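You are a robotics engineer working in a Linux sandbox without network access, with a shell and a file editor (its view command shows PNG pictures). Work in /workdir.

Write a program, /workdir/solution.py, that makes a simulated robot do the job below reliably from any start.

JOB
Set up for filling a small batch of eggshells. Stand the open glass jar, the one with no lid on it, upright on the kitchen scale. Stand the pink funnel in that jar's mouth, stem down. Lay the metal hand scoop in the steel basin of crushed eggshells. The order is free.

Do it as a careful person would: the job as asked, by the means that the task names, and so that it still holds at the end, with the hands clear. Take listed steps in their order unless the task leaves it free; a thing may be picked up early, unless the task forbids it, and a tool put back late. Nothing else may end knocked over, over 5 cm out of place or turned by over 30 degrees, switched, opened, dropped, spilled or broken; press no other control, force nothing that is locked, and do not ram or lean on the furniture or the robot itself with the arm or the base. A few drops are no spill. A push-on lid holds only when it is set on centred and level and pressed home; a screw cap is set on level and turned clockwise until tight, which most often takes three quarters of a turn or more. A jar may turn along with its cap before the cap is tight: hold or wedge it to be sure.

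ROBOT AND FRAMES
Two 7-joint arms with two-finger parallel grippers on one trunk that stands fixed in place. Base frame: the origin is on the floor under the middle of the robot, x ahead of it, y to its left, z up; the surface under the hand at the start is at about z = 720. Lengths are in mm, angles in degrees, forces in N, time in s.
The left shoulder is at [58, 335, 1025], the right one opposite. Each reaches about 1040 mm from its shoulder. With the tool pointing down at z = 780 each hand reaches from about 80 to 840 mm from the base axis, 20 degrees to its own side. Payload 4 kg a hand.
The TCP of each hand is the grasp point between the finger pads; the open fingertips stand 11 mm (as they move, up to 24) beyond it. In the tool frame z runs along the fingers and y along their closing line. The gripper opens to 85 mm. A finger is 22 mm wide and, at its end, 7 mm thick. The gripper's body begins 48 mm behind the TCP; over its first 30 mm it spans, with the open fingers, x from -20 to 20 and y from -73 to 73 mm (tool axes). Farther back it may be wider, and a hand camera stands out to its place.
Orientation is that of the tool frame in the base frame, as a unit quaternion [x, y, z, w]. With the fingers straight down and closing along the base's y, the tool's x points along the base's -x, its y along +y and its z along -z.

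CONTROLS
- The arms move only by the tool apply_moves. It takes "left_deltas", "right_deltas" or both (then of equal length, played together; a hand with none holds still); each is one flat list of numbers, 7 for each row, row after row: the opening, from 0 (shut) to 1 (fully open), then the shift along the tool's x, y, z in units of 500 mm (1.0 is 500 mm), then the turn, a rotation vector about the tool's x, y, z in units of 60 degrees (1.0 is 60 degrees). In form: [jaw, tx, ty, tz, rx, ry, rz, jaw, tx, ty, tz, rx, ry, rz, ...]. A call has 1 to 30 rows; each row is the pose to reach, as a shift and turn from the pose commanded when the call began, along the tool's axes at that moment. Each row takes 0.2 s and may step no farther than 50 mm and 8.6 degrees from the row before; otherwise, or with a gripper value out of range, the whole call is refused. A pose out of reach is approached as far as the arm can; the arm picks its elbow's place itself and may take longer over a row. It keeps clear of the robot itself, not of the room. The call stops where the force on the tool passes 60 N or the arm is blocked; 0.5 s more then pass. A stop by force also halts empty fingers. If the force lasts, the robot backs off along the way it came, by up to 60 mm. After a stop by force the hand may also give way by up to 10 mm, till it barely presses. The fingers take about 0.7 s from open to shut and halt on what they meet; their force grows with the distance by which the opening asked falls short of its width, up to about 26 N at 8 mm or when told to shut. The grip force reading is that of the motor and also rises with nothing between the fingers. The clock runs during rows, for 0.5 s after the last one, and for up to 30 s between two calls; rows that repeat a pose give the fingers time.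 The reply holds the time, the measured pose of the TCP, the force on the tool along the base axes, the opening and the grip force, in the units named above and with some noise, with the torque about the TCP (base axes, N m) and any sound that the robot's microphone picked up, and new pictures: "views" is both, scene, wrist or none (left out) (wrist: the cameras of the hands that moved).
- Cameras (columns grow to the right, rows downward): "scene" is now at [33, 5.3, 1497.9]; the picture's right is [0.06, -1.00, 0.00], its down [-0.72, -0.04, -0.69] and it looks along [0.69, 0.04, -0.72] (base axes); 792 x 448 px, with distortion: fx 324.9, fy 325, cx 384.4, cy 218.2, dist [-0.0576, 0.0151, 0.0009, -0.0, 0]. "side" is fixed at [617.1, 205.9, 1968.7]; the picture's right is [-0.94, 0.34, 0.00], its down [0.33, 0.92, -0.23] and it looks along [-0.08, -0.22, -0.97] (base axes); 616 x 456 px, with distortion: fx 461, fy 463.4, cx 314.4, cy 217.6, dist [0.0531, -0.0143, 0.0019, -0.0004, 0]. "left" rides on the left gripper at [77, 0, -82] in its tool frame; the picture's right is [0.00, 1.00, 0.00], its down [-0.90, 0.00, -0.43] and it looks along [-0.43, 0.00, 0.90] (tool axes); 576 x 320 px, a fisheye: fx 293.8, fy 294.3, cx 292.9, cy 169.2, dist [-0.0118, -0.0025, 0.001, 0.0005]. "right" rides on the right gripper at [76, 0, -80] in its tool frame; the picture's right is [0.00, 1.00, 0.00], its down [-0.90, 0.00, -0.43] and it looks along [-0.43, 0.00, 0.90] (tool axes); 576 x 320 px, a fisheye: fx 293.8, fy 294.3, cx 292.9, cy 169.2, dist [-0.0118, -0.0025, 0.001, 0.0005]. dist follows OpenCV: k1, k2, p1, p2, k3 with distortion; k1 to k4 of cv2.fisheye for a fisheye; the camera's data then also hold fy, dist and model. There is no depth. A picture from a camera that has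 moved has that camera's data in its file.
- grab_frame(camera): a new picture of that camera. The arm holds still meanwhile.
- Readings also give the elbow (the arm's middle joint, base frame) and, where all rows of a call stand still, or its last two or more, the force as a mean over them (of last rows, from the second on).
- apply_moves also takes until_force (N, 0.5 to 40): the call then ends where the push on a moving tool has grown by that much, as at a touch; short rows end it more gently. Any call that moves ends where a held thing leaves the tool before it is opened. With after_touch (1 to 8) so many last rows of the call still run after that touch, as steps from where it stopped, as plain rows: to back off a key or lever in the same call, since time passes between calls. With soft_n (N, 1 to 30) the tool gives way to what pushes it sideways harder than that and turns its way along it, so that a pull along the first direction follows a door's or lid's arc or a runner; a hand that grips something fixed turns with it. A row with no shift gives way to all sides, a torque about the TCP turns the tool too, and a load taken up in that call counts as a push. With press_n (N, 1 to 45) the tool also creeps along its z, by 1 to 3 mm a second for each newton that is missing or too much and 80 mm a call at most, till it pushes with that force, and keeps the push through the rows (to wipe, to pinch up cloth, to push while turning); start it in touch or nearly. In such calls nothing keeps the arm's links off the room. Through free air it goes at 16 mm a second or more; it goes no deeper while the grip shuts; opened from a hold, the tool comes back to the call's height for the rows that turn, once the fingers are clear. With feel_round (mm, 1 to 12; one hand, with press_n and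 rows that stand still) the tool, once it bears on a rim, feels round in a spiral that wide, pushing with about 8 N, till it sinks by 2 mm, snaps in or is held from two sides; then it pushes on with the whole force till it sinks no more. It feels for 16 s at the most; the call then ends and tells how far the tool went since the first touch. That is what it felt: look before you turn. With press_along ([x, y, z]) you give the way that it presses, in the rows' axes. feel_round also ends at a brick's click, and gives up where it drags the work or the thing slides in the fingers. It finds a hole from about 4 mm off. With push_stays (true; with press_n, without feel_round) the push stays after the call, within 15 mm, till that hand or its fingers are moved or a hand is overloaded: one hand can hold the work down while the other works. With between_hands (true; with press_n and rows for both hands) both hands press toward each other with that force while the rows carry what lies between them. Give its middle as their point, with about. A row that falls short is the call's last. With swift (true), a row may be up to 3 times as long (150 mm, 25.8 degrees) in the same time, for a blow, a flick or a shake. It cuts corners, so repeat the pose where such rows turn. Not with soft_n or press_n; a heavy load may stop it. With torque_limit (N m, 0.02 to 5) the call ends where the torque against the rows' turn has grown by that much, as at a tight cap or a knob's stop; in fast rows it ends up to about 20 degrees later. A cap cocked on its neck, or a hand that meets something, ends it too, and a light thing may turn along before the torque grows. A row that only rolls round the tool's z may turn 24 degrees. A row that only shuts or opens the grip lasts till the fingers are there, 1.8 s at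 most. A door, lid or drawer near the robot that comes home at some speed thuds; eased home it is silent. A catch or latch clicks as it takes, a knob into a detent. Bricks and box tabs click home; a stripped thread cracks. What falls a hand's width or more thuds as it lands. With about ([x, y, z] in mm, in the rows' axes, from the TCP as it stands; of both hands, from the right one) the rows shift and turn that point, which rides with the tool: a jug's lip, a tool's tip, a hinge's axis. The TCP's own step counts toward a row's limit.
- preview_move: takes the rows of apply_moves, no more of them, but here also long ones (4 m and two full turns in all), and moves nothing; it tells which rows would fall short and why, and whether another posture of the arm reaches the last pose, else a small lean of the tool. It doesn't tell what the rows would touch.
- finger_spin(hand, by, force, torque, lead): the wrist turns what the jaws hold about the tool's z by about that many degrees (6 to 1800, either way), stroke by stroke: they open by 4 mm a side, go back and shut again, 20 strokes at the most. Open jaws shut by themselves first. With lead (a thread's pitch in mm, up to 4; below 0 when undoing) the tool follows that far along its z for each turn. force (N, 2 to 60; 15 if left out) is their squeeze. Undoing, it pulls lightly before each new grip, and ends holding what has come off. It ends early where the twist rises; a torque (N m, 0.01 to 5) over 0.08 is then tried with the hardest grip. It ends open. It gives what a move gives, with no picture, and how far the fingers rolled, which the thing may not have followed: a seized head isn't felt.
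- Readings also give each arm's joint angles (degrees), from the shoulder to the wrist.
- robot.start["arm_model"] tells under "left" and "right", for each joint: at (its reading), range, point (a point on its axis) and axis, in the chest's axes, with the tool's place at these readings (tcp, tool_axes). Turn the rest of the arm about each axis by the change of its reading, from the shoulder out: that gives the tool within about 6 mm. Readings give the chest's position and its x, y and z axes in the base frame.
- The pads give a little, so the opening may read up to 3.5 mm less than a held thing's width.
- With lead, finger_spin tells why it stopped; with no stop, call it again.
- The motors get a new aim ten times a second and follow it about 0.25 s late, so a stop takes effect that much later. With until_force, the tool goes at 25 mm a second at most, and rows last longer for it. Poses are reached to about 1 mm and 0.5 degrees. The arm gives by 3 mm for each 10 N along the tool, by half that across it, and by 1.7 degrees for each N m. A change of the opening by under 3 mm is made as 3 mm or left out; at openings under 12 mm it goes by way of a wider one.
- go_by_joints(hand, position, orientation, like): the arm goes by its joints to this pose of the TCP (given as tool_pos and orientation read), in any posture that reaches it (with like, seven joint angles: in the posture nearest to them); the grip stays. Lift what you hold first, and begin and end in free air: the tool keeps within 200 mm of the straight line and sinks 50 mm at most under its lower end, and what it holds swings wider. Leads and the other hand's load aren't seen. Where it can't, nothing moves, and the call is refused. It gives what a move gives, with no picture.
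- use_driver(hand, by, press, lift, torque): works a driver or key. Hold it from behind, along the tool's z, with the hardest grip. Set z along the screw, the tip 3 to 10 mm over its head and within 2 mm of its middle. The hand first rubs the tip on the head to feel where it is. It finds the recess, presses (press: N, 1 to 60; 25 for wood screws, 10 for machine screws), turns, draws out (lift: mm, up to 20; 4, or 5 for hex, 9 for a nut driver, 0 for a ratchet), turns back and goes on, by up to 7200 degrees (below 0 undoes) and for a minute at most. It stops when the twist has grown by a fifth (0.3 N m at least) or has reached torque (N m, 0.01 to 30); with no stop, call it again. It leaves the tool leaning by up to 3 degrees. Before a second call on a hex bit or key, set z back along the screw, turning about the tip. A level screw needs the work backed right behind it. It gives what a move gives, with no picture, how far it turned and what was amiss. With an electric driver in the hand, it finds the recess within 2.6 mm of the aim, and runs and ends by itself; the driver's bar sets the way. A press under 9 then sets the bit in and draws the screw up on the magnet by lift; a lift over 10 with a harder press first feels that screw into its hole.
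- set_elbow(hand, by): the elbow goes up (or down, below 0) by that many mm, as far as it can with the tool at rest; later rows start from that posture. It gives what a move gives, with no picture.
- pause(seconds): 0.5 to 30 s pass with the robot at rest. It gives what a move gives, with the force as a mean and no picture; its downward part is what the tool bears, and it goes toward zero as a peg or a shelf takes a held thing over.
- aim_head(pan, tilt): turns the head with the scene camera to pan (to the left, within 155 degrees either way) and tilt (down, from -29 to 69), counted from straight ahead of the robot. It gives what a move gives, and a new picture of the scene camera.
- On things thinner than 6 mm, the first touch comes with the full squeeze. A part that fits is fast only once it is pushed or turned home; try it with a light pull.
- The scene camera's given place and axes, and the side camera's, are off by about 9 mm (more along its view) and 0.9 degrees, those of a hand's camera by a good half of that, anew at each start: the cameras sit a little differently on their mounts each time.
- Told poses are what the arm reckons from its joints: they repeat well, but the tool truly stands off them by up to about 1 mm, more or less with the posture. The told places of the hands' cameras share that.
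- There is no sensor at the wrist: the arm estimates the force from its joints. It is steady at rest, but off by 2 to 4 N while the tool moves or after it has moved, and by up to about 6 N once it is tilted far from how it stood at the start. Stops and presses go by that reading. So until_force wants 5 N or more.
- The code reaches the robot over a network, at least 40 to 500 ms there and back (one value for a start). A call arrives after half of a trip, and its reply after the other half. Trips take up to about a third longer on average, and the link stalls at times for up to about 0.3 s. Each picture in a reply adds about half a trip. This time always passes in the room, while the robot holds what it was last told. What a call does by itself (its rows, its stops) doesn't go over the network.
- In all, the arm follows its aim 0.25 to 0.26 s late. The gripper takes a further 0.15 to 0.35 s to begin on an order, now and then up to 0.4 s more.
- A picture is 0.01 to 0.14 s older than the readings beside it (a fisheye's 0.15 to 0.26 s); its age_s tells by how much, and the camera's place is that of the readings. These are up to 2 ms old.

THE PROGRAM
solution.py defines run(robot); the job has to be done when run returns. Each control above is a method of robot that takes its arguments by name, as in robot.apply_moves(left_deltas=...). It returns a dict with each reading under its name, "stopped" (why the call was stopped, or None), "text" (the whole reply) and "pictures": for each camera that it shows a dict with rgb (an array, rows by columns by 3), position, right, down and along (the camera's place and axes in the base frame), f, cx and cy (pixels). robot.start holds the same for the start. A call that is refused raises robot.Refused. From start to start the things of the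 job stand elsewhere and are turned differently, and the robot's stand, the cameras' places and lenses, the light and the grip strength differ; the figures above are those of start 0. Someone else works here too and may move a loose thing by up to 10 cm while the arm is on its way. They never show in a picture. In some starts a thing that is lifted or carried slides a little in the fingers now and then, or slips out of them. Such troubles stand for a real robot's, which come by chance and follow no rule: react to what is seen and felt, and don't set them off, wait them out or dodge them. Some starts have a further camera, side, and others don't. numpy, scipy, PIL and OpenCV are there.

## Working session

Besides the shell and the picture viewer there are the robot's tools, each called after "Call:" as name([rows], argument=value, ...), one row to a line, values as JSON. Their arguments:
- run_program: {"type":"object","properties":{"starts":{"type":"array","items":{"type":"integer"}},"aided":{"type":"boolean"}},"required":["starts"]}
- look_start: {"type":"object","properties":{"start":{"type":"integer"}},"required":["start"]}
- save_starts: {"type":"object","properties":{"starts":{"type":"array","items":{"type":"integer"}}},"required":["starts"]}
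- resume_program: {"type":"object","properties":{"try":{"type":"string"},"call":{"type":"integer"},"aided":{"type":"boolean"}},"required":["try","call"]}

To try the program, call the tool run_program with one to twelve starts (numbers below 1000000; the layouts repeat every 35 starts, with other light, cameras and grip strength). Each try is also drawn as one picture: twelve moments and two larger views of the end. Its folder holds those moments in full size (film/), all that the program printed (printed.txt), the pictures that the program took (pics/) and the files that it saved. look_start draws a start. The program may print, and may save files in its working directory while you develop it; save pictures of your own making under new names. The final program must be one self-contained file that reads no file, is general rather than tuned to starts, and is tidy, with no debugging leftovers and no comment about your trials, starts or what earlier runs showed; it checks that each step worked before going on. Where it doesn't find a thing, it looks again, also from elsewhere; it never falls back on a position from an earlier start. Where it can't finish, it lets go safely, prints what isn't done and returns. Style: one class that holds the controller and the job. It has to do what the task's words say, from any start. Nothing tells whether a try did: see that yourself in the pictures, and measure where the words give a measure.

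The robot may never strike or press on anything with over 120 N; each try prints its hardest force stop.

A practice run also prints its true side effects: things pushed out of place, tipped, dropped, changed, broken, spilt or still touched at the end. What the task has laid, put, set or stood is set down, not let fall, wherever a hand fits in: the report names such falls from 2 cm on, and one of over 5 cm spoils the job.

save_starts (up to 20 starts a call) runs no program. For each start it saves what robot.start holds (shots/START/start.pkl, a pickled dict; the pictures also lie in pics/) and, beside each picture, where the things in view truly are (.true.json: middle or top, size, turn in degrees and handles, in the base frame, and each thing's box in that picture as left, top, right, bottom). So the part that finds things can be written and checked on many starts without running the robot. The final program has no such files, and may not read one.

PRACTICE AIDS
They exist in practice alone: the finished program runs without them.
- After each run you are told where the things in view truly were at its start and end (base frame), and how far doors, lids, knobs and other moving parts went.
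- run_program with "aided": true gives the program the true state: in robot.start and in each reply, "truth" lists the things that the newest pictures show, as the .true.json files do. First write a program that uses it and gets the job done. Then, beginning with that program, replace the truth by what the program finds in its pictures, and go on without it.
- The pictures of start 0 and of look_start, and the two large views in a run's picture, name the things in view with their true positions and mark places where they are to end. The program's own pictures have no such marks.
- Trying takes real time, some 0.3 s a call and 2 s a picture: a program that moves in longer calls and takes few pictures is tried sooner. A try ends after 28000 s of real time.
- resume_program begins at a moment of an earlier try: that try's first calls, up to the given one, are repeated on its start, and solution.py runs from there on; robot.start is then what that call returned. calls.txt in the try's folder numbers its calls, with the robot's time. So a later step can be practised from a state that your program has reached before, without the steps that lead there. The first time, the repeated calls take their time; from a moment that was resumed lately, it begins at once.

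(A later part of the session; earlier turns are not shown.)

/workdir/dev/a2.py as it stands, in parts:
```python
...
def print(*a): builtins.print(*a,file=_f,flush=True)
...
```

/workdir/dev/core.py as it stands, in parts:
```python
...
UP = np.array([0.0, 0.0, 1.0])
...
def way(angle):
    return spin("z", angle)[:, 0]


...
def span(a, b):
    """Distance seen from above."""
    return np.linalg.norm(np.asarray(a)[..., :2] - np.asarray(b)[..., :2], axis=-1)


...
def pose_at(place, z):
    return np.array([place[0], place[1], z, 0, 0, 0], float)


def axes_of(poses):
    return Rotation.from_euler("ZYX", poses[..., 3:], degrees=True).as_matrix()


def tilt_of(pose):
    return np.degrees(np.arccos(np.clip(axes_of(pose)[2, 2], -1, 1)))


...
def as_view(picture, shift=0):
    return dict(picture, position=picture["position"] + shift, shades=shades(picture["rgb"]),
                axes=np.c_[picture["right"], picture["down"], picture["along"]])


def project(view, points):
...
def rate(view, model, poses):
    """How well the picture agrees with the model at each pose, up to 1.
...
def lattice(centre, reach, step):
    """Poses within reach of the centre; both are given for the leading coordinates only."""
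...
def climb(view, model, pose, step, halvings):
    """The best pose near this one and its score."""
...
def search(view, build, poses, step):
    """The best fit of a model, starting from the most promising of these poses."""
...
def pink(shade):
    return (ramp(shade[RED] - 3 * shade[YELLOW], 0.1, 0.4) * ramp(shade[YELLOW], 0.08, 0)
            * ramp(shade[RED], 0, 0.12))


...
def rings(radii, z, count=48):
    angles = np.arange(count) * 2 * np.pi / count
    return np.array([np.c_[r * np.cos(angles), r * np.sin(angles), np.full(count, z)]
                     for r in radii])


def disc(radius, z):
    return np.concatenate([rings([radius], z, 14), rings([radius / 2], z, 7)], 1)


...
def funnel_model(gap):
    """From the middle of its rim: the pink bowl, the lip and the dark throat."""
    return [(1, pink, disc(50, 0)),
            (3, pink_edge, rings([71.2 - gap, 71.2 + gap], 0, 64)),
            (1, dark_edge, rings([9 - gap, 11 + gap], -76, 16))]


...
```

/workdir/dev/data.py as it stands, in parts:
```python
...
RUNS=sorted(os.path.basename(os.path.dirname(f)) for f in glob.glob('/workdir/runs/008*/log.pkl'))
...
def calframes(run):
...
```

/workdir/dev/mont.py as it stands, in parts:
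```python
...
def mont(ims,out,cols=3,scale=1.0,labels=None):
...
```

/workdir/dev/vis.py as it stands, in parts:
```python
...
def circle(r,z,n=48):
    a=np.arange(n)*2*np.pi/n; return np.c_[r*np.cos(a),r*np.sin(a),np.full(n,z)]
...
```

```bash
cd /workdir && cat runs/010_start0/dbg.txt | cut -c1-230; ls runs/010_start0 runs/010_start0/pics; cat dev/cam.py dev/mont.py
```

```text
FIND [3] scale radi [ 589.4 -110.   738.    -0.8    0.     0. ] 0.77 [598.0, -100.0, 738.0] -90.0 None
FIND [4] scale radi [ 589.4 -110.   738.    -0.8    0.     0. ] 0.77 [598.0, -100.0, 738.0] -90.0 None
  [5] t22.5 r to [ 561. -122. 1010.] err [-2.4  1.6 -0.1] F [1.1, 0.0, -0.9] o 85.2 J [  9  19 -18  98  10  40  -8]   
FIND [6] scale fish [ 605.6 -101.2  738.     0.4    0.     0. ] 0.68 [598.0, -100.0, 738.0] -90.0 None
FIND [7] jar radi [659.5 -68.3 738.    0.    0.    0. ] 0.16 [358.0, -185.0, 799.0] -4.0 0
FIND [8] jar radi [ 367.8 -187.2  720.     0.     0.     0. ] 0.56 [358.0, -185.0, 799.0] -4.0 0
  [9] t27.2 r to [ 430. -157. 1000.] err [ 0.2 -0.5  0.7] F [-0.9, 1.1, 1.3] o 85.2 J [  8  14 -20 100   6  62  -5]   
FIND [10] jar fish [ 363.3 -185.3  720.     0.     0.     0. ] 0.64 [358.0, -185.0, 799.0] -4.0 0
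  [11] t29.3 r to [ 363. -185.  936.] err [ 0.2 -0.4 -0.4] F [-1.1, 1.0, -0.1] o 85.2 J [  8  13 -21 115   6  52  -5]   
FIND [12] jar fish [ 361.8 -185.9  720.     0.     0.     0. ] 0.67 [358.0, -185.0, 799.0] -4.0 0
  [13] t32.0 r to [ 362. -186.  902.] err [ 0.5  0.2 -0.1] F [-0.6, 1.6, -1.0] o 85.2 J [  9  17 -20 118   8  46  -7] 5  
FIND [14] jar fish [ 365.5 -190.5  720.     0.     0.     0. ] 0.02 [402.0, -252.0, 799.0] -5.0 0
  [15] t33.7 r to [ 362. -186.  942.] err [-0.3  0.5  0.1] F [-1.4, 0.2, -0.4] o 85.2 J [  8  13 -21 114   5  54  -5]   
  [16] t35.1 r to [ 362. -186. 1008.] err [-0.6 -0.2  0.4] F [-1.2, 0.9, -0.1] o 85.2 J [  7   8 -21 106   3  67  -2]   
  [17] t37.4 r to [ 330. -450. 1100.] err [-0.1 -0.1 -0.1] F [-1.1, 1.2, 1.1] o 85.2 J [-19  -2   5  99   0  84   1]   
FIND [18] jar radi [ 659.7 -102.6  738.     0.     0.     0. ] 0.18 [402.0, -252.0, 799.0] -5.0 0
FIND [19] jar radi [ 411.1 -253.9  720.     0.     0.     0. ] 0.62 [402.0, -252.0, 799.0] -5.0 0
  [20] t42.4 r to [ 478. -238. 1000.] err [ 0.8  0.1 -0.2] F [-0.4, 0.7, 0.5] o 85.2 J [  0  16 -15  97   5  62  -4]   
FIND [21] jar fish [ 407.4 -253.9  720.     0.     0.     0. ] 0.59 [402.0, -252.0, 799.0] -5.0 0
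  [22] t44.4 r to [ 407. -254.  936.] err [ 0.3 -0.6 -0.1] F [-1.6, 1.7, 0.8] o 85.2 J [  0  15 -15 112   5  54  -4]   
FIND [23] jar fish [ 405.4 -253.3  720.     0.     0.     0. ] 0.57 [402.0, -252.0, 799.0] -5.0 0
  [24] t47.1 r to [ 405. -253.  902.] err [ 0.3 -0.4  0.5] F [0.7, 1.3, 0.4] o 85.2 J [  1  18 -15 115   6  47  -5] 5  
FIND [25] jar fish [ 405.2 -253.3  720.     0.     0.     0. ] 0.59 [402.0, -252.0, 799.0] -5.0 0
  [26] t49.4 r to [ 405. -253.  876.] err [-0.6  0.5 -0.6] F [-0.8, 0.6, 0.1] o 85.2 J [  2  21 -14 118   7  42  -7] 5  
FIND [27] jar fish [ 405.4 -253.3  720.     0.     0.     0. ] 0.60 [402.0, -252.0, 799.0] -5.0 0
  [28] jaw right 0.0 72.5 25.4 HELD [ -2.8  -0.3 -78.6] 0 720.0
  [29] t53.0 r to [ 405. -253.  918.] err [-0.4  0.1 -2.2] F [0.1, 1.4, -3.6] o 72.0 J [  0  17 -15 114   5  50  -5]    HELD [ -2.4  -0.4 -79.4] 0 757.0
  [30] t56.4 r to [ 605. -101.  918.] err [ 0.5 -0.7 -0.2] F [-0.3, 1.4, -4.8] o 71.2 J [ 16  45 -14  64  10  72  -6]    HELD [ -1.6   0.4 -82.4] 1 756.0
  [31] t59.4 r to [ 605. -101.  889.] err [ 0.2 -0.1 10.8] F [-0.1, 2.0, -1.7] o 71.2 J [ 16  46 -14  66  11  69  -6] 5 stopped in row 12 (right hand): the force on the tool changed by as mu  HELD [ -1.3  -0.2 -82.4] 1 738.0
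  [32] jaw right 1.0 85.2 0.0
  [33] t62.6 r to [ 605. -101.  931.] err [ 0.1 -0.3 -0.1] F [-0.8, 1.1, 0.5] o 85.2 J [ 16  44 -14  63  10  74  -6]   
FIND [34] jar fish [ 606.6 -100.9  738.     0.     0.     0. ] 0.65 [604.0, -101.0, 817.0] 8.0 0
  [35] t64.3 r to [ 605. -101.  971.] err [0.2 0.5 0.3] F [-0.6, 0.5, -0.1] o 85.2 J [ 16  43 -14  58  10  80  -5]   
  [36] t65.4 r to [ 605. -101. 1008.] err [-0.1  0.5  0.3] F [-0.8, 1.9, 0.1] o 85.2 J [ 17  42 -14  53   9  86  -5]   
  [37] t68.6 r to [ 330. -450. 1100.] err [ 0.  -0.1 -0.1] F [0.0, 0.6, -1.0] o 85.2 J [-18  -2   6  99   0  84   1]   
FIND [38] funnel radi [476.  105.8 958.    0.   10.1   1.3] 0.64 [510.0, 108.0, 834.0] -90.0 0
  [39] t73.7 r to [ 454.   82. 1050.] err [ 1.4 -0.7 -1.6] F [-1.6, 1.1, 0.5] o 85.2 J [ 23  23 -34  87  20  50 -15]   
FIND [40] funnel fish [513.2 122.5 904.    0.   -6.6  -1.3] 0.73 [510.0, 108.0, 834.0] -90.0 0
  [42] t78.0 r to [ 466.   76. 1008.] err [ 0.5  0.8 -0.1] F [-1.5, 2.1, 1.2] o 25.6 J [ 44  36  -8  64  11  77 -97]   
FIND [43] funnel fish [513.2 117.8 904.    0.    1.5   0. ] 0.74 [510.0, 108.0, 834.0] -90.0 0
  [44] t81.8 r to [467.  71. 953.] err [-0.7 -0.5 -0.2] F [-1.0, 2.1, 0.8] o 25.6 J [ 39  41 -10  65   6  76 -93] 5  
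FIND [45] funnel fish [512.2 118.2 904.    0.   -0.9  -0.9] 0.69 [510.0, 108.0, 834.0] -90.0 0
  [46] t84.9 r to [466.  72. 912.] err [ 0.5 -0.   0.1] F [-0.8, 0.4, 0.5] o 25.6 J [ 40  42 -10  70   8  69 -96] 5  
FIND [47] funnel fish [510.8 118.8 904.    0.   -1.5  -0.8] 0.67 [510.0, 108.0, 834.0] -90.0 0
  [48] jaw right 0.0 4.8 23.3 HELD [ 43.7  32.8 -80.4] 1 761.0
  [49] t89.0 r to [466.  73. 974.] err [-0.2 -1.8 -2.1] F [0.2, 1.9, -0.8] o 4.3 J [ 40  40 -10  63   8  78 -95]    HELD [ 41.9  30.6 -82.3] 4 813.0
  [50] t91.2 r to [ 466.   73. 1054.] err [ 0.4  0.  -0.5] F [-1.1, 1.7, -0.2] o 4.3 J [ 41  39  -9  50   7  92 -94]    HELD [ 42.3  30.8 -81.9] 4 895.0
  [51] t93.0 r to [ 493.    7. 1070.] err [-0.1  0.7  0.8] F [-1.5, 2.4, -0.3] o 4.3 J [ 34  34  -9  55   6  91 -87]    HELD [ 42.8  30.5 -81.8] 4 911.0
  [52] t95.8 r to [ 547. -126. 1070.] err [ 0.6  0.1 -0.7] F [-1.4, 1.8, -0.4] o 4.0 J [ 21  31  -3  61   1  88 -90]    HELD [ 49.   14.8 -82.3] 4 910.0
FIND [53] funnel fish [ 609.1  -97.2 1053.4    0.     4.9   -3.2] 0.61 [597.0, -111.0, 987.0] -118.0 4
  [54] t97.4 r to [ 544. -130. 1070.] err [-0.5 -0.6  0.3] F [-1.1, 1.3, 0.8] o 4.0 J [ 19  26  -4  69   0  80 -89]    HELD [ 56.1  18.7 -77.3] 3 917.0
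  [56] t102.9 r to [ 544. -130.  987.] err [0.4 0.1 0. ] F [-1.0, 1.6, 0.2] o 4.0 J [ 18  28  -5  81   1  66 -90] 5   HELD [ 56.2  19.  -77.1] 3 834.0
  [57] t105.9 r to [ 544. -130.  967.] err [-0.1  0.2  0.3] F [-0.8, 2.9, 0.6] o 4.0 J [ 18  29  -5  83   1  62 -90] 5   HELD [ 55.7  18.9 -77.4] 3 814.0
  [58] jaw right 0.3 25.9 0.1
  [59] t109.4 r to [ 544. -130. 1007.] err [-0.7 -0.2 -0.3] F [-1.2, 1.2, -0.2] o 25.9 J [ 19  27  -5  78   1  69 -89]   
  [60] t110.8 r to [ 544. -130. 1058.] err [ 0.8 -0.7  0. ] F [-1.3, 1.9, 0.4] o 25.9 J [ 19  26  -4  71   1  78 -89]   
FIND [61] funnel fish [604.6 -98.6 958.    0.    0.   -4.3] 0.64 [599.0, -111.0, 888.0] -118.0 1
  [62] t113.8 r to [ 330. -450. 1100.] err [-1.9  0.9 -1.2] F [-0.3, 1.5, 0.6] o 84.8 J [-15  -3   9 100   0  83   0]   
FIND [64] basin radi [808.4 193.8 720.    0.    0.    0. ] 0.72 [800.0, 200.0, 773.0] -90.0 0
  [65] t119.8 l to [ 777.  201. 1010.] err [-0.4 -0.3 -0.5] F [-0.3, -1.1, -0.6] o 85.2 J [  1  45 -22  54  20  59 -10]   
FIND [66] basin fish [800.6 204.4 720.    0.    0.    0. ] 0.63 [800.0, 200.0, 773.0] -90.0 0
  [67] t123.7 l to [ 330.  450. 1100.] err [0.9 1.7 0.7] F [0.1, -0.7, 1.2] o 85.2 J [-32  -2  -7  98   0  83   2]   
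FIND [68] scoop radi [465.2 342.8 745.  -31.    0.   17.5] 0.75 [448.0, 341.0, 741.0] -31.0 0
  [69] t128.0 l to [497. 344. 980.] err [-0.5  0.5 -1.4] F [-1.8, -1.6, -1.4] o 85.2 J [-18  16 -21 102   8  53  -7]   
FIND [70] scoop fish [446.8 343.8 745.  -32.5   0.   11.5] 0.63 [448.0, 341.0, 741.0] -31.0 0
  [71] t130.9 l to [482. 321. 939.] err [ 0.1  0.4 -0.1] F [-1.3, -1.4, 0.7] o 51.1 J [-12  30 -26  91  17  72  15]   
FIND [72] scoop fish [447.2 345.  745.  -30.5   0.   11.5] 0.72 [448.0, 341.0, 741.0] -31.0 0
  [74] t137.0 l to [483. 324. 849.] err [0.4 0.6 0.1] F [-0.5, -0.6, 0.5] o 51.1 J [-10  38 -22  97  20  59  10] 5  
FIND [75] scoop fish [446.  345.  745.  -30.8   0.   11.5] 0.75 [448.0, 341.0, 741.0] -31.0 0
  [76] t140.8 l to [482. 324. 794.] err [ 0.1 -0.5 -0.5] F [0.3, -0.2, 0.8] o 51.1 J [-10  43 -21 100  23  50   7] 5  
FIND [77] scoop fish [444.8 346.8 745.  -30.5   0.   10. ] 0.70 [448.0, 341.0, 741.0] -31.0 0
  [78] t144.1 l to [481. 325. 749.] err [-0.2  0.5  0.3] F [-1.2, -0.7, 1.5] o 51.1 J [ -8  47 -18 102  26  45   5] 5  
FIND [79] scoop fish [446.  347.8 745.  -32.5   0.    3.5] 0.55 [448.0, 341.0, 741.0] -31.0 0
  [80] jaw left 0.0 18.0 26.2 HELD [-32.8  16.2  -8.7] 2 719.0
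  [81] t147.8 l to [481. 326. 780.] err [ 0.2 -0.1 -0.1] F [-1.5, -0.9, -2.5] o 18.0 J [ -9  44 -20 101  24  49   6]    HELD [-33.   16.3  -8.6] 2 749.0
  [82] t150.2 l to [481. 326. 925.] err [-0.1  0.1 -0.1] F [-0.1, 0.2, -2.7] o 18.0 J [-13  31 -26  92  18  70  13]    HELD [-32.7  16.1  -8.9] 2 893.0
  [83] t154.4 l to [596. 271. 925.] err [0.  0.4 0. ] F [-2.4, -0.8, -2.2] o 17.6 J [-14  42 -46  83  42  68  90]    HELD [ 22.8  28.5 -10. ] 6 886.0
  [84] t156.6 l to [712. 216. 895.] err [-0.2  0.1 -0.1] F [-1.0, 0.1, 0.2] o 17.6 J [  0  58 -41  52  44  78  97]    HELD [22.6 29.4 -9.9] 5 856.0
  [85] t159.0 l to [712. 216. 865.] err [-0.1  0.   0.6] F [-1.5, -2.4, -0.4] o 17.2 J [ -1  59 -40  55  45  74  95] 5   HELD [ 23.5  29.5 -10.6] 9 820.0
  [86] t161.5 l to [712. 216. 796.] err [ 0.1 -0.3 56.3] F [-1.2, -0.6, 0.6] o 17.2 J [ -1  60 -39  56  45  73  95] 5 stopped in row 10 (left hand): the force on the tool changed by as muc  HELD [23.3 29.8 -7.3] 9 814.0
  [87] jaw left 0.5 42.0 0.1
  [88] t165.0 l to [712. 216. 892.] err [0.  0.2 0.1] F [-1.8, -0.3, -1.3] o 42.0 J [  0  58 -40  53  44  77  97]   
  [89] t166.8 l to [ 712.  216. 1008.] err [-0.2 -0.4 -0.3] F [-1.2, 0.0, 0.1] o 42.0 J [  4  54 -40  36  41  94 105]   
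  [91] t172.3 l to [ 330.  450. 1100.] err [0.3 0.1 0. ] F [-0.9, -0.7, -0.6] o 85.2 J [-39  -2 -14  98   0  84   2]   
  [93] t174.4 l to [ 330.  450. 1100.] err [-0.4  0.   0. ] F [1.0, -0.7, 0.3] o 85.2 J [-39  -2 -14  98   0  84   2]   
mount {'left': array([ 6.9,  0.4, -5.2]), 'right': array([  5. ,  -1.2, -14.9])} head [-16.2  -8.8   0. ] time 174.4
runs/010_start0:
calls.txt
dbg.txt
film
film.png
pics
printed.txt
solution.py

runs/010_start0/pics:
000_left.json
000_left.png
000_right.json
000_right.png
000_scene.json
000_scene.png
000_side.json
000_side.png
005_scene.json
005_scene.png
006_scene.json
006_scene.png
008_right.json
008_right.png
009_scene.json
009_scene.png
010_scene.json
010_scene.png
012_right.json
012_right.png
014_right.json
014_right.png
017_right.json
017_right.png
022_scene.json
022_scene.png
023_scene.json
023_scene.png
025_right.json
025_right.png
027_right.json
027_right.png
030_right.json
030_right.png
032_right.json
032_right.png
041_right.json
041_right.png
046_scene.json
046_scene.png
048_right.json
048_right.png
049_right.json
049_right.png
052_right.json
052_right.png
054_right.json
054_right.png
057_right.json
057_right.png
064_right.json
064_right.png
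075_right.json
075_right.png
077_scene.json
077_scene.png
078_scene.json
078_scene.png
080_left.json
080_left.png
083_scene.json
083_scene.png
085_left.json
085_left.png
087_left.json
087_left.png
091_left.json
091_left.png
093_left.json
093_left.png
096_left.json
096_left.png
112_scene.json
112_scene.png
import numpy as np, cv2, json
def load(path):
    c=json.load(open(path[:-4]+'.json')); c={k:(np.array(v) if isinstance(v,list) else v) for k,v in c.items()}
    c['rgb']=cv2.imread(path)[:,:,::-1].copy(); return c
def project(c,P):
    P=np.asarray(P,float); d=P-c['position']; x=d@c['right']; y=d@c['down']; z=d@c['along']; k=c['dist']
    if c['model']=='fisheye':
        r=np.hypot(x,y)+1e-9; t=np.arctan2(r,z); t2=t*t; s=t*(1+t2*(k[0]+t2*(k[1]+t2*(k[2]+t2*k[3]))))/r; u=x*s; v=y*s
    else:
        a=x/z;b=y/z;r2=a*a+b*b;s=1+r2*(k[0]+r2*(k[1]+r2*k[4])); u=a*s+2*k[2]*a*b+k[3]*(r2+2*a*a); v=b*s+k[2]*(r2+2*b*b)+2*k[3]*a*b
    return np.stack([c['cx']+c['f']*u,c['cy']+c['fy']*v],-1)
def ortho(c,o,ex,ey,w,h,res):
    gx,gy=np.meshgrid((np.arange(w)-w/2)*res,(np.arange(h)-h/2)*res)
    P=np.array(o)+gx[...,None]*np.array(ex)+gy[...,None]*np.array(ey)
    uv=project(c,P).astype(np.float32)
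    return cv2.remap(np.ascontiguousarray(c['rgb'][:,:,::-1]),uv[...,0],uv[...,1],cv2.INTER_CUBIC)
def grid(im,res,step=10):
    im=im.copy();h,w=im.shape[:2];o=im.copy()
    for k in range(-40,41):
        col=(255,0,0) if k%5==0 else (0,255,0)
        x=int(w/2+k*step/res);y=int(h/2+k*step/res)
        cv2.line(o,(x,0),(x,h),col,1);cv2.line(o,(0,y),(w,y),col,1)
    return cv2.addWeighted(im,.75,o,.25,0)
import sys,cv2,numpy as np
def mont(ims,out,cols=3,scale=1.0,labels=None):
    ims=[cv2.imread(i) if isinstance(i,str) else i for i in ims]
    ims=[cv2.resize(i,None,fx=scale,fy=scale,interpolation=cv2.INTER_CUBIC if scale>1 else cv2.INTER_AREA) for i in ims]
    h=max(i.shape[0] for i in ims); w=max(i.shape[1] for i in ims)
    rows=(len(ims)+cols-1)//cols
    M=np.zeros((rows*h,cols*w,3),np.uint8)
    for k,i in enumerate(ims):
        M[k//cols*h:k//cols*h+i.shape[0],k%cols*w:k%cols*w+i.shape[1]]=i
        if labels: cv2.putText(M,str(labels[k]),(k%cols*w+3,k//cols*h+14),0,0.5,(0,255,0),1)
    cv2.imwrite(out,M)
if __name__=='__main__':
    mont(sys.argv[4:],sys.argv[1],int(sys.argv[2]),float(sys.argv[3]),[s.split('/')[-1] for s in sys.argv[4:]])
```

```bash
cd /workdir && for s in 19 29 24 7 1; do echo == $s; cat runs/010_start$s/printed.txt | head -12; grep -n -B4 -A1 "left the tool" runs/010_start$s/dbg.txt | sed -e 's/J \[[^]]*\]//' | cut -c1-200; done
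```

```text
== 19
lay_scoop: the scoop slipped from the fingers
lay_scoop: the scoop is no longer where it was
lay_scoop: the scoop is no longer where it was
lay_scoop: the scoop is no longer where it was
lay_scoop: the scoop is no longer where it was
Not done: the scoop is not in the basin
61-FIND [67] scoop fish [ 338.8  329.   745.  -147.2    0.     7. ] 0.59 [339.0, 332.0, 741.0] -146.0 0
62-  [68] t133.4 l to [303. 306. 749.] err [-0.   0.1  0.1] F [-0.9, -1.0, 0.5] o 51.2  5  
63-FIND [69] scoop fish [ 337.8  325.5  745.  -149.2    0.    -0.5] 0.53 [339.0, 332.0, 741.0] -146.0 0
64-  [70] jaw left 0.0 18.0 20.4 HELD [35.4 25.6 -8.3] 1 719.0
65:  [71] t137.6 l to [304. 306. 779.] err [ 0.2  0.1 -0.3] F [-1.9, -0.8, -1.8] o 0.0   stopped in row 4 (left hand): the held thing left the tool; the comman  HELD [ 28.2  28.5 -39. ] 2 718.0
66-  [72] jaw left 0.6 51.2 0.0
== 29
lay_scoop: the scoop is no longer where it was
lay_scoop: the scoop is no longer where it was
lay_scoop: the scoop is no longer where it was
lay_scoop: the scoop is no longer where it was
lay_scoop: the scoop is no longer where it was
Not done: the scoop is not in the basin
== 24
stand_jar: the jar slipped from the fingers
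stand_funnel: the funnel is no longer where it was
stand_funnel: the funnel is no longer where it was
stand_funnel: the funnel is no longer where it was
stand_funnel: the funnel is no longer where it was
stand_funnel: the funnel is no longer where it was
lay_scoop: the scoop slipped from the fingers
Not done: the funnel is not in the jar
13-  [15] t35.6 r to [ 707. -256.  875.] err [0.2 0.1 0.7] F [0.8, 1.1, -0.6] o 85.3  5  
14-FIND [16] jar fish [ 711.1 -255.2  720.     0.     0.     0. ] 0.67 [709.0, -256.0, 799.0] 142.0 0
15-  [17] jaw right 0.0 74.5 23.8 HELD [  1.6   1.  -78.4] 0 720.0
16-  [18] t39.3 r to [ 707. -257.  917.] err [-0.2  1.3 -1.8] F [0.5, 1.1, -3.6] o 71.3     HELD [  1.8   0.7 -82.6] 0 754.0
17:  [19] t41.0 r to [ 548. -257.  917.] err [74.   1.3 -0.6] F [1.3, 0.7, 0.7] o 21.2   stopped in row 5 (right hand): the held thing left the tool; the comma  HELD [  61.     1.7 -117.8] 0 720.0
18-  [20] jaw right 1.0 85.3 0.0
--
94-  [103] t199.0 l to [405. 484. 749.] err [ 0.1 -0.   0. ] F [-1.5, 0.4, 2.2] o 51.1  5  
95-FIND [104] scoop fish [358.2 474.5 745.   13.2   0.    9.5] 0.53 [369.0, 476.0, 741.0] 13.0 0
96-  [105] jaw left 0.0 18.0 24.1 HELD [-35.5 -10.2  -9. ] 3 717.0
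97-  [106] t202.9 l to [406. 484. 779.] err [-0.6 -0.2  0. ] F [-2.3, 0.2, -1.3] o 18.0     HELD [-35.9 -10.   -9. ] 3 747.0
98:  [107] t204.1 l to [406. 484. 925.] err [ -0.6  -0.2 -85.1] F [-0.9, -1.1, 1.5] o 0.0   stopped in row 4 (left hand): the held thing left the tool; the comman  HELD [-29.9 -11.  -99.9] 2 718.0
99-  [108] jaw left 0.6 51.1 0.1
== 7
lay_scoop: the scoop is no longer where it was
lay_scoop: the scoop is no longer where it was
lay_scoop: the scoop is no longer where it was
lay_scoop: the scoop is no longer where it was
lay_scoop: the scoop is no longer where it was
Not done: the scoop is not in the basin
== 1
Done.
```

```bash
cd /workdir/dev && cat > th.py <<'EOF'
from data import *
import importlib, core, time
from core import *
np.set_printoptions(precision=0,suppress=True,linewidth=200)
for r in RUNS:
    F=calframes(r); R=[f for f in F if f[0]=='right']; o=[]
    def true(t):
        s=t['funnel']; return np.array(s['centre'])-11.5*way(s['yaw']),s['tilt']
    def tool(rd): return np.array(rd['right_tool_pos']),Rot.from_quat(rd['right_orientation']).as_matrix()
    P,A=tool(R[13][3]); rim=A.T@(true(R[13][2])[0]+70.5*UP-P)
    for i in(14,15):
        c,p,t,rd,f=R[i]; v=as_view(p); P,A=tool(rd); mid,tilt=true(t)
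        poses=lattice(np.zeros(6),[0,0,10,0,30,30],[0,0,2,0,1.5,1.5])
        poses[:,:3]+=P-14*UP+axes_of(poses)@(A@np.array([0,66*np.sign(rim[1]),0]))
        t0=time.time()
        for gap in(3,1.5):
            s=rate(v,funnel_model(gap),poses); q=poses[s.argmax()]
            o.append(f"{q[:3]-70.5*axes_of(q)[:,2]-mid} {tilt_of(q):.0f}/{tilt} {s.max():.2f}")
    print(r[-2:],rim,*o,f"{time.time()-t0:.1f}",flush=True)
EOF
python th.py
```

```text
14 [  1. -63.  10.] [ 2. -0.  2.] 5/4 0.65 [ 4. -2.  3.] 6/4 0.53 [ 2. -2.  1.] 5/4 0.55 [ 1. -4.  2.] 7/4 0.46 1.0
15 [  2. -63.   9.] [-1. -0.  1.] 5/4 0.64 [-1. -2.  1.] 6/4 0.55 [-1. -1. -1.] 6/4 0.60 [-1. -3.  0.] 7/4 0.50 0.7
16 [  2. -63.   9.] [ 2. -3.  1.] 6/4 0.61 [ 2. -3.  1.] 6/4 0.51 [-2. -1. -3.] 5/4 0.60 [15. -3.  2.] 10/4 0.49 0.9
17 [ -0. -62.   9.] [ 3.  2. -1.] 2/4 0.63 [ 3. -0. -0.] 3/4 0.55 [ 9. -7.  7.] 8/4 0.66 [ 9. -7.  7.] 8/4 0.57 0.7
18 [  2. -63.  10.] [ 1. -1.  0.] 5/4 0.57 [ 3. -3. -0.] 6/4 0.47 [-3. -0. -0.] 7/4 0.59 [-1. -2.  0.] 6/4 0.50 0.7
19 [  2. -63.   9.] [-0. -1. -1.] 7/4 0.60 [-0.  4. -3.] 3/4 0.50 [-3.  0. -3.] 7/4 0.53 [-3. -2. -1.] 7/4 0.43 0.7
20 [  0. -62.  10.] [ 0. -1.  1.] 5/4 0.60 [ 0. -1.  1.] 5/4 0.48 [-1. -1.  2.] 5/4 0.58 [-1. -3.  2.] 6/4 0.48 0.8
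21 [ -0. -62.   9.] [ 4. -1.  1.] 5/4 0.64 [ 4. -3.  1.] 6/4 0.52 [ 1.  2. -4.] 5/4 0.60 [ 1. -0. -3.] 5/4 0.52 0.8
24 [  1. -64.   9.] [3. 2. 0.] 3/4 0.57 [3. 2. 0.] 3/4 0.46 [ 0. -4.  1.] 7/4 0.54 [ 0. -6.  0.] 8/4 0.43 0.9
25 [ -1. -63.   9.] [ 2. -3.  2.] 5/4 0.62 [ 4.  6. -5.] 3/4 0.51 [10. -4.  4.] 5/4 0.60 [10. -8.  7.] 8/4 0.51 0.9
27 [  1. -63.  10.] [-1. -1.  1.] 5/4 0.59 [-1.  1. -0.] 4/4 0.50 [ 3. -3.  5.] 5/3 0.63 [ 7.  1. -0.] 3/3 0.49 0.9
29 [  2. -62.  10.] [-1. -2.  4.] 7/4 0.59 [ 3. -4.  2.] 8/4 0.52 [ 0. -0. -2.] 5/4 0.54 [-0. -4.  2.] 7/4 0.47 0.7
```

```bash
cd /workdir/dev && cat > th2.py <<'EOF'
from data import *
from core import *
from mont import mont
ims=[]
for r,i in(('008_start17',15),('008_start25',15),('008_start16',15),('008_start20',14)):
    F=calframes(r); R=[f for f in F if f[0]=='right']; o=[]
    def true(t):
        s=t['funnel']; return np.array(s['centre'])-11.5*way(s['yaw']),s['tilt']
    def tool(rd): return np.array(rd['right_tool_pos']),Rot.from_quat(rd['right_orientation']).as_matrix()
    c,p,t,rd,f=R[i]; v=as_view(p); P,A=tool(rd); mid,tilt=true(t)
    poses=lattice(np.zeros(6),[0,0,10,0,30,30],[0,0,2,0,1.5,1.5])
    poses[:,:3]+=P-14*UP+axes_of(poses)@(A@np.array([0,-66,0]))
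    s=rate(v,funnel_model(3),poses); q=poses[s.argmax()]
    im=cv2.resize(p['rgb'][:,:,::-1],None,fx=1.3,fy=1.3)
    for rr,z in((71.2,0),(10,-76)):
        for u in project(v,rings([rr],z)[0]@axes_of(q).T+q[:3]): cv2.circle(im,tuple(int(x*1.3) for x in u),1,(0,255,0),-1)
    ims.append(im)
mont(ims,'/tmp/m.png',2)
EOF
python th2.py
```

```text
(no output)
```

View /tmp/m.png

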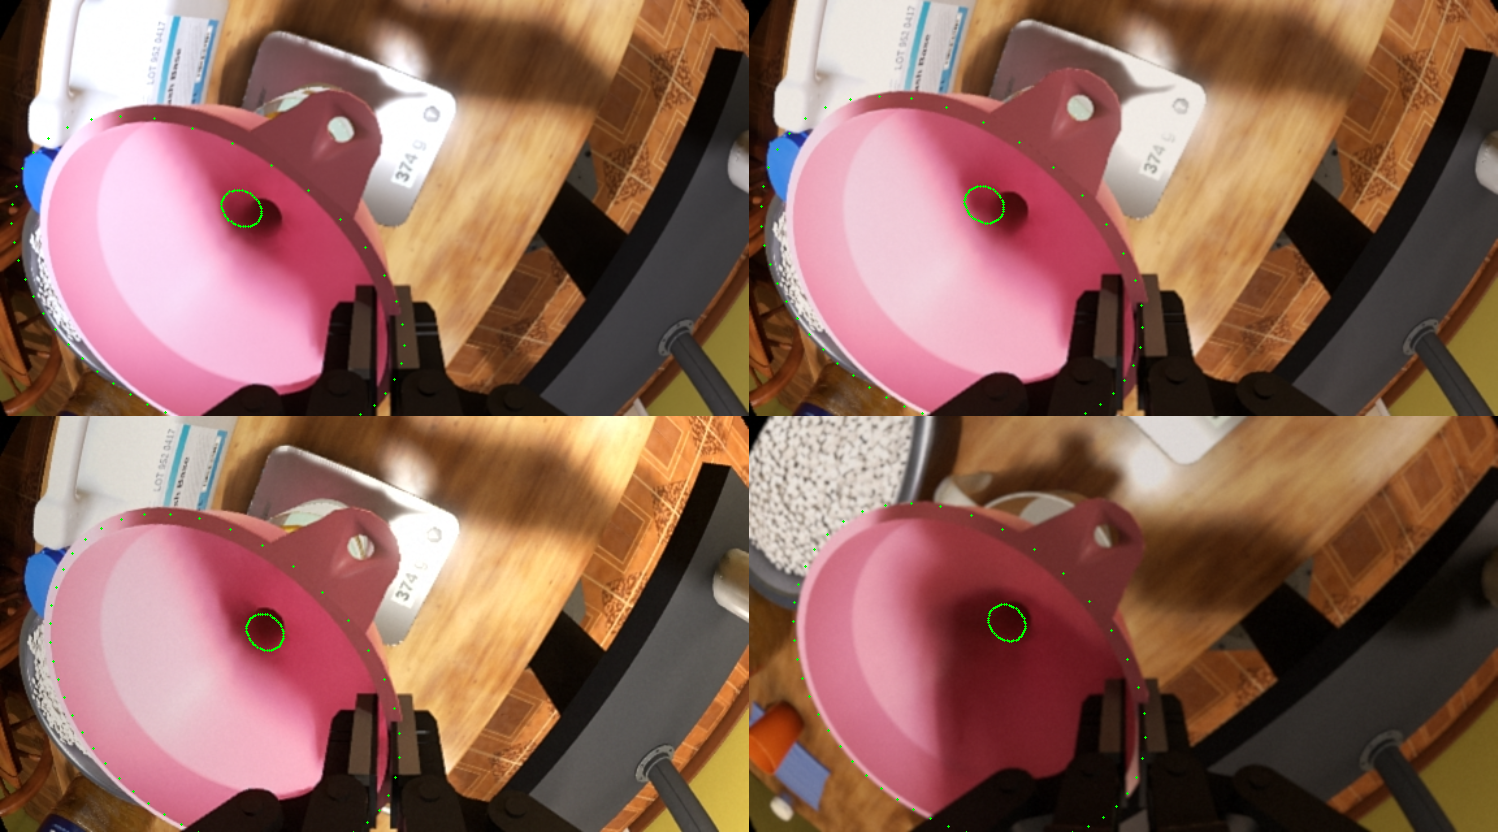

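```bash
cd /workdir/dev && cat > th.py <<'EOF'
from data import *
import core, time
from core import *
np.set_printoptions(precision=0,suppress=True,linewidth=200)
old=pink_edge
E={'old':old,
 'a':lambda i,o: pink(i)*(0.5*(1-pink(o))+0.5*old(i,o)),
 'b':lambda i,o: pink(i)*old(i,o),
 'c':lambda i,o: pink(i)*(1-pink(o))}
def model(gap,e,w): return [(1,pink,disc(50,0)),(3,e,rings([71.2-gap,71.2+gap],0,64)),(w,dark_edge,rings([9-gap,11+gap],-76,16))]
res={}
for r in RUNS:
    F=calframes(r); R=[f for f in F if f[0]=='right']; o=[]
    def true(t):
        s=t['funnel']; return np.array(s['centre'])-11.5*way(s['yaw']),s['tilt']
    def tool(rd): return np.array(rd['right_tool_pos']),Rot.from_quat(rd['right_orientation']).as_matrix()
    for i in(14,15):
        c,p,t,rd,f=R[i]; v=as_view(p); P,A=tool(rd); mid,tilt=true(t)
        poses=lattice(np.zeros(6),[0,0,9,0,30,30],[0,0,3,0,2,2])
        poses[:,:3]+=P-14*UP+axes_of(poses)@(A@np.array([0,-64,0]))
        for k,e in E.items():
          for w in(1,2):
            for gap in(3,):
                s=rate(v,model(gap,e,w),poses); q=poses[s.argmax()]
                res.setdefault((k,w,gap),[]).append((span(q[:3]-70.5*axes_of(q)[:,2],mid),tilt_of(q)-tilt,s.max()))
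                q,sc=climb(v,model(2,e,w)[1:],q,[2,2,2,0,1,1],2)
                res.setdefault((k,w,gap,'climb'),[]).append((span(q[:3]-70.5*axes_of(q)[:,2],mid),tilt_of(q)-tilt,sc))
for k,a in res.items():
    a=np.array(a); print(k,np.sort(a[:,0])[[12,-3,-2,-1]],a[:,1].min().round(),a[:,1].max().round(),f"{a[:,2].min():.2f}")
EOF
python th.py
```

```text
('old', 1, 3) [ 3.  8.  9. 12.] -2.0 5.0 0.48
('old', 1, 3, 'climb') [ 5. 10. 11. 12.] -2.0 6.0 0.42
('old', 2, 3) [ 4.  6.  6. 12.] -2.0 5.0 0.51
('old', 2, 3, 'climb') [ 6.  9. 11. 13.] -0.0 6.0 0.43
('a', 1, 3) [2. 4. 5. 6.] -2.0 2.0 0.50
('a', 1, 3, 'climb') [4. 6. 8. 9.] -3.0 4.0 0.40
('a', 2, 3) [2. 4. 5. 6.] -2.0 2.0 0.49
('a', 2, 3, 'climb') [ 4.  6.  7. 10.] -3.0 4.0 0.42
('b', 1, 3) [3. 6. 6. 6.] -2.0 3.0 0.44
('b', 1, 3, 'climb') [3. 5. 6. 9.] -1.0 6.0 0.37
('b', 2, 3) [4. 6. 6. 6.] -4.0 3.0 0.47
('b', 2, 3, 'climb') [ 4.  7.  7. 10.] -2.0 5.0 0.39
('c', 1, 3) [2. 5. 6. 6.] -4.0 2.0 0.47
('c', 1, 3, 'climb') [ 3.  6.  7. 12.] -2.0 4.0 0.52
('c', 2, 3) [2. 4. 5. 6.] -4.0 2.0 0.46
('c', 2, 3, 'climb') [ 4.  7.  8. 12.] -3.0 4.0 0.51
```

```bash
cd /workdir/dev && cat > th3.py <<'EOF'
from data import *
import core, time
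from core import *
np.set_printoptions(precision=0,suppress=True,linewidth=200)
old=pink_edge
E={'old':old,
 'a':lambda i,o: pink(i)*(0.5*(1-pink(o))+0.5*old(i,o))}
def true(t):
    s=t['funnel']; return np.array(s['centre'])-11.5*way(s['yaw']),s['tilt']
res={}
for r in RUNS:
    F=calframes(r); R=[f for f in F if f[0]=='right']; S=[f for f in F if f[0]=='scene']
    for k,e in E.items():
        core.pink_edge=e
        for i in(10,11,12,13,17,18):
            c,p,t,rd,f=R[i]; v=as_view(p); mid,tilt=true(t); z=904 if i<14 else 958
            q,s=search(v,funnel_model,lattice(pose_at(mid+[3,-3,0],z),[16,16],[8,8]),[4,4,0,0,3,3])
            res.setdefault((k,i),[]).append((span(q,mid),tilt_of(q)-tilt,s))
        for j in(1,-1):
            c,p,t,rd,f=S[j]; v=as_view(p); mid,tilt=true(t)
            q,s=search(v,funnel_model,np.concatenate([lattice(pose_at([550,0],z),[250,400],[8,8]) for z in(904,958)]),[4,4])
            res.setdefault((k,'scene%d'%j),[]).append((span(q,mid),q[2]-mid[2]-70,s))
for k,a in sorted(res.items(),key=lambda x:str(x[0][1])):
    a=np.array(a); print(k,np.sort(a[:,0])[[6,-2,-1]],np.sort(a[:,1])[[0,6,-2,-1]],f"{a[:,2].min():.2f} {a[:,2].max():.2f}")
EOF
python th3.py
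```

```text
('old', 10) [2. 4. 6.] [0. 1. 2. 3.] 0.77 0.79
('a', 10) [3. 5. 5.] [0. 3. 5. 5.] 0.82 0.84
('old', 11) [2. 5. 6.] [0. 2. 3. 4.] 0.72 0.76
('a', 11) [2. 5. 6.] [1. 2. 3. 3.] 0.76 0.79
('old', 12) [3. 4. 6.] [0. 2. 4. 5.] 0.69 0.74
('a', 12) [2. 5. 6.] [0. 2. 3. 3.] 0.70 0.76
('old', 13) [ 4.  9. 10.] [-1.  1.  3.  5.] 0.65 0.72
('a', 13) [5. 6. 7.] [-2.  1.  2.  3.] 0.65 0.75
('old', 17) [ 7.  8. 10.] [2. 5. 5. 5.] 0.66 0.71
('a', 17) [5. 7. 9.] [-1.  2.  3.  3.] 0.67 0.76
('old', 18) [ 7. 10. 11.] [ 0.  7. 14. 22.] 0.53 0.71
('a', 18) [6. 9. 9.] [ 0.  8. 14. 19.] 0.58 0.77
('old', 'scene-1') [18. 49. 50.] [-55.   0.   0.   1.] 0.53 0.61
('a', 'scene-1') [16. 28. 34.] [-1.  0.  0.  1.] 0.50 0.69
('old', 'scene1') [21. 52. 69.] [ 0.  0. 54. 54.] 0.60 0.68
('a', 'scene1') [17. 37. 49.] [ 0.  0. 54. 54.] 0.52 0.74
```

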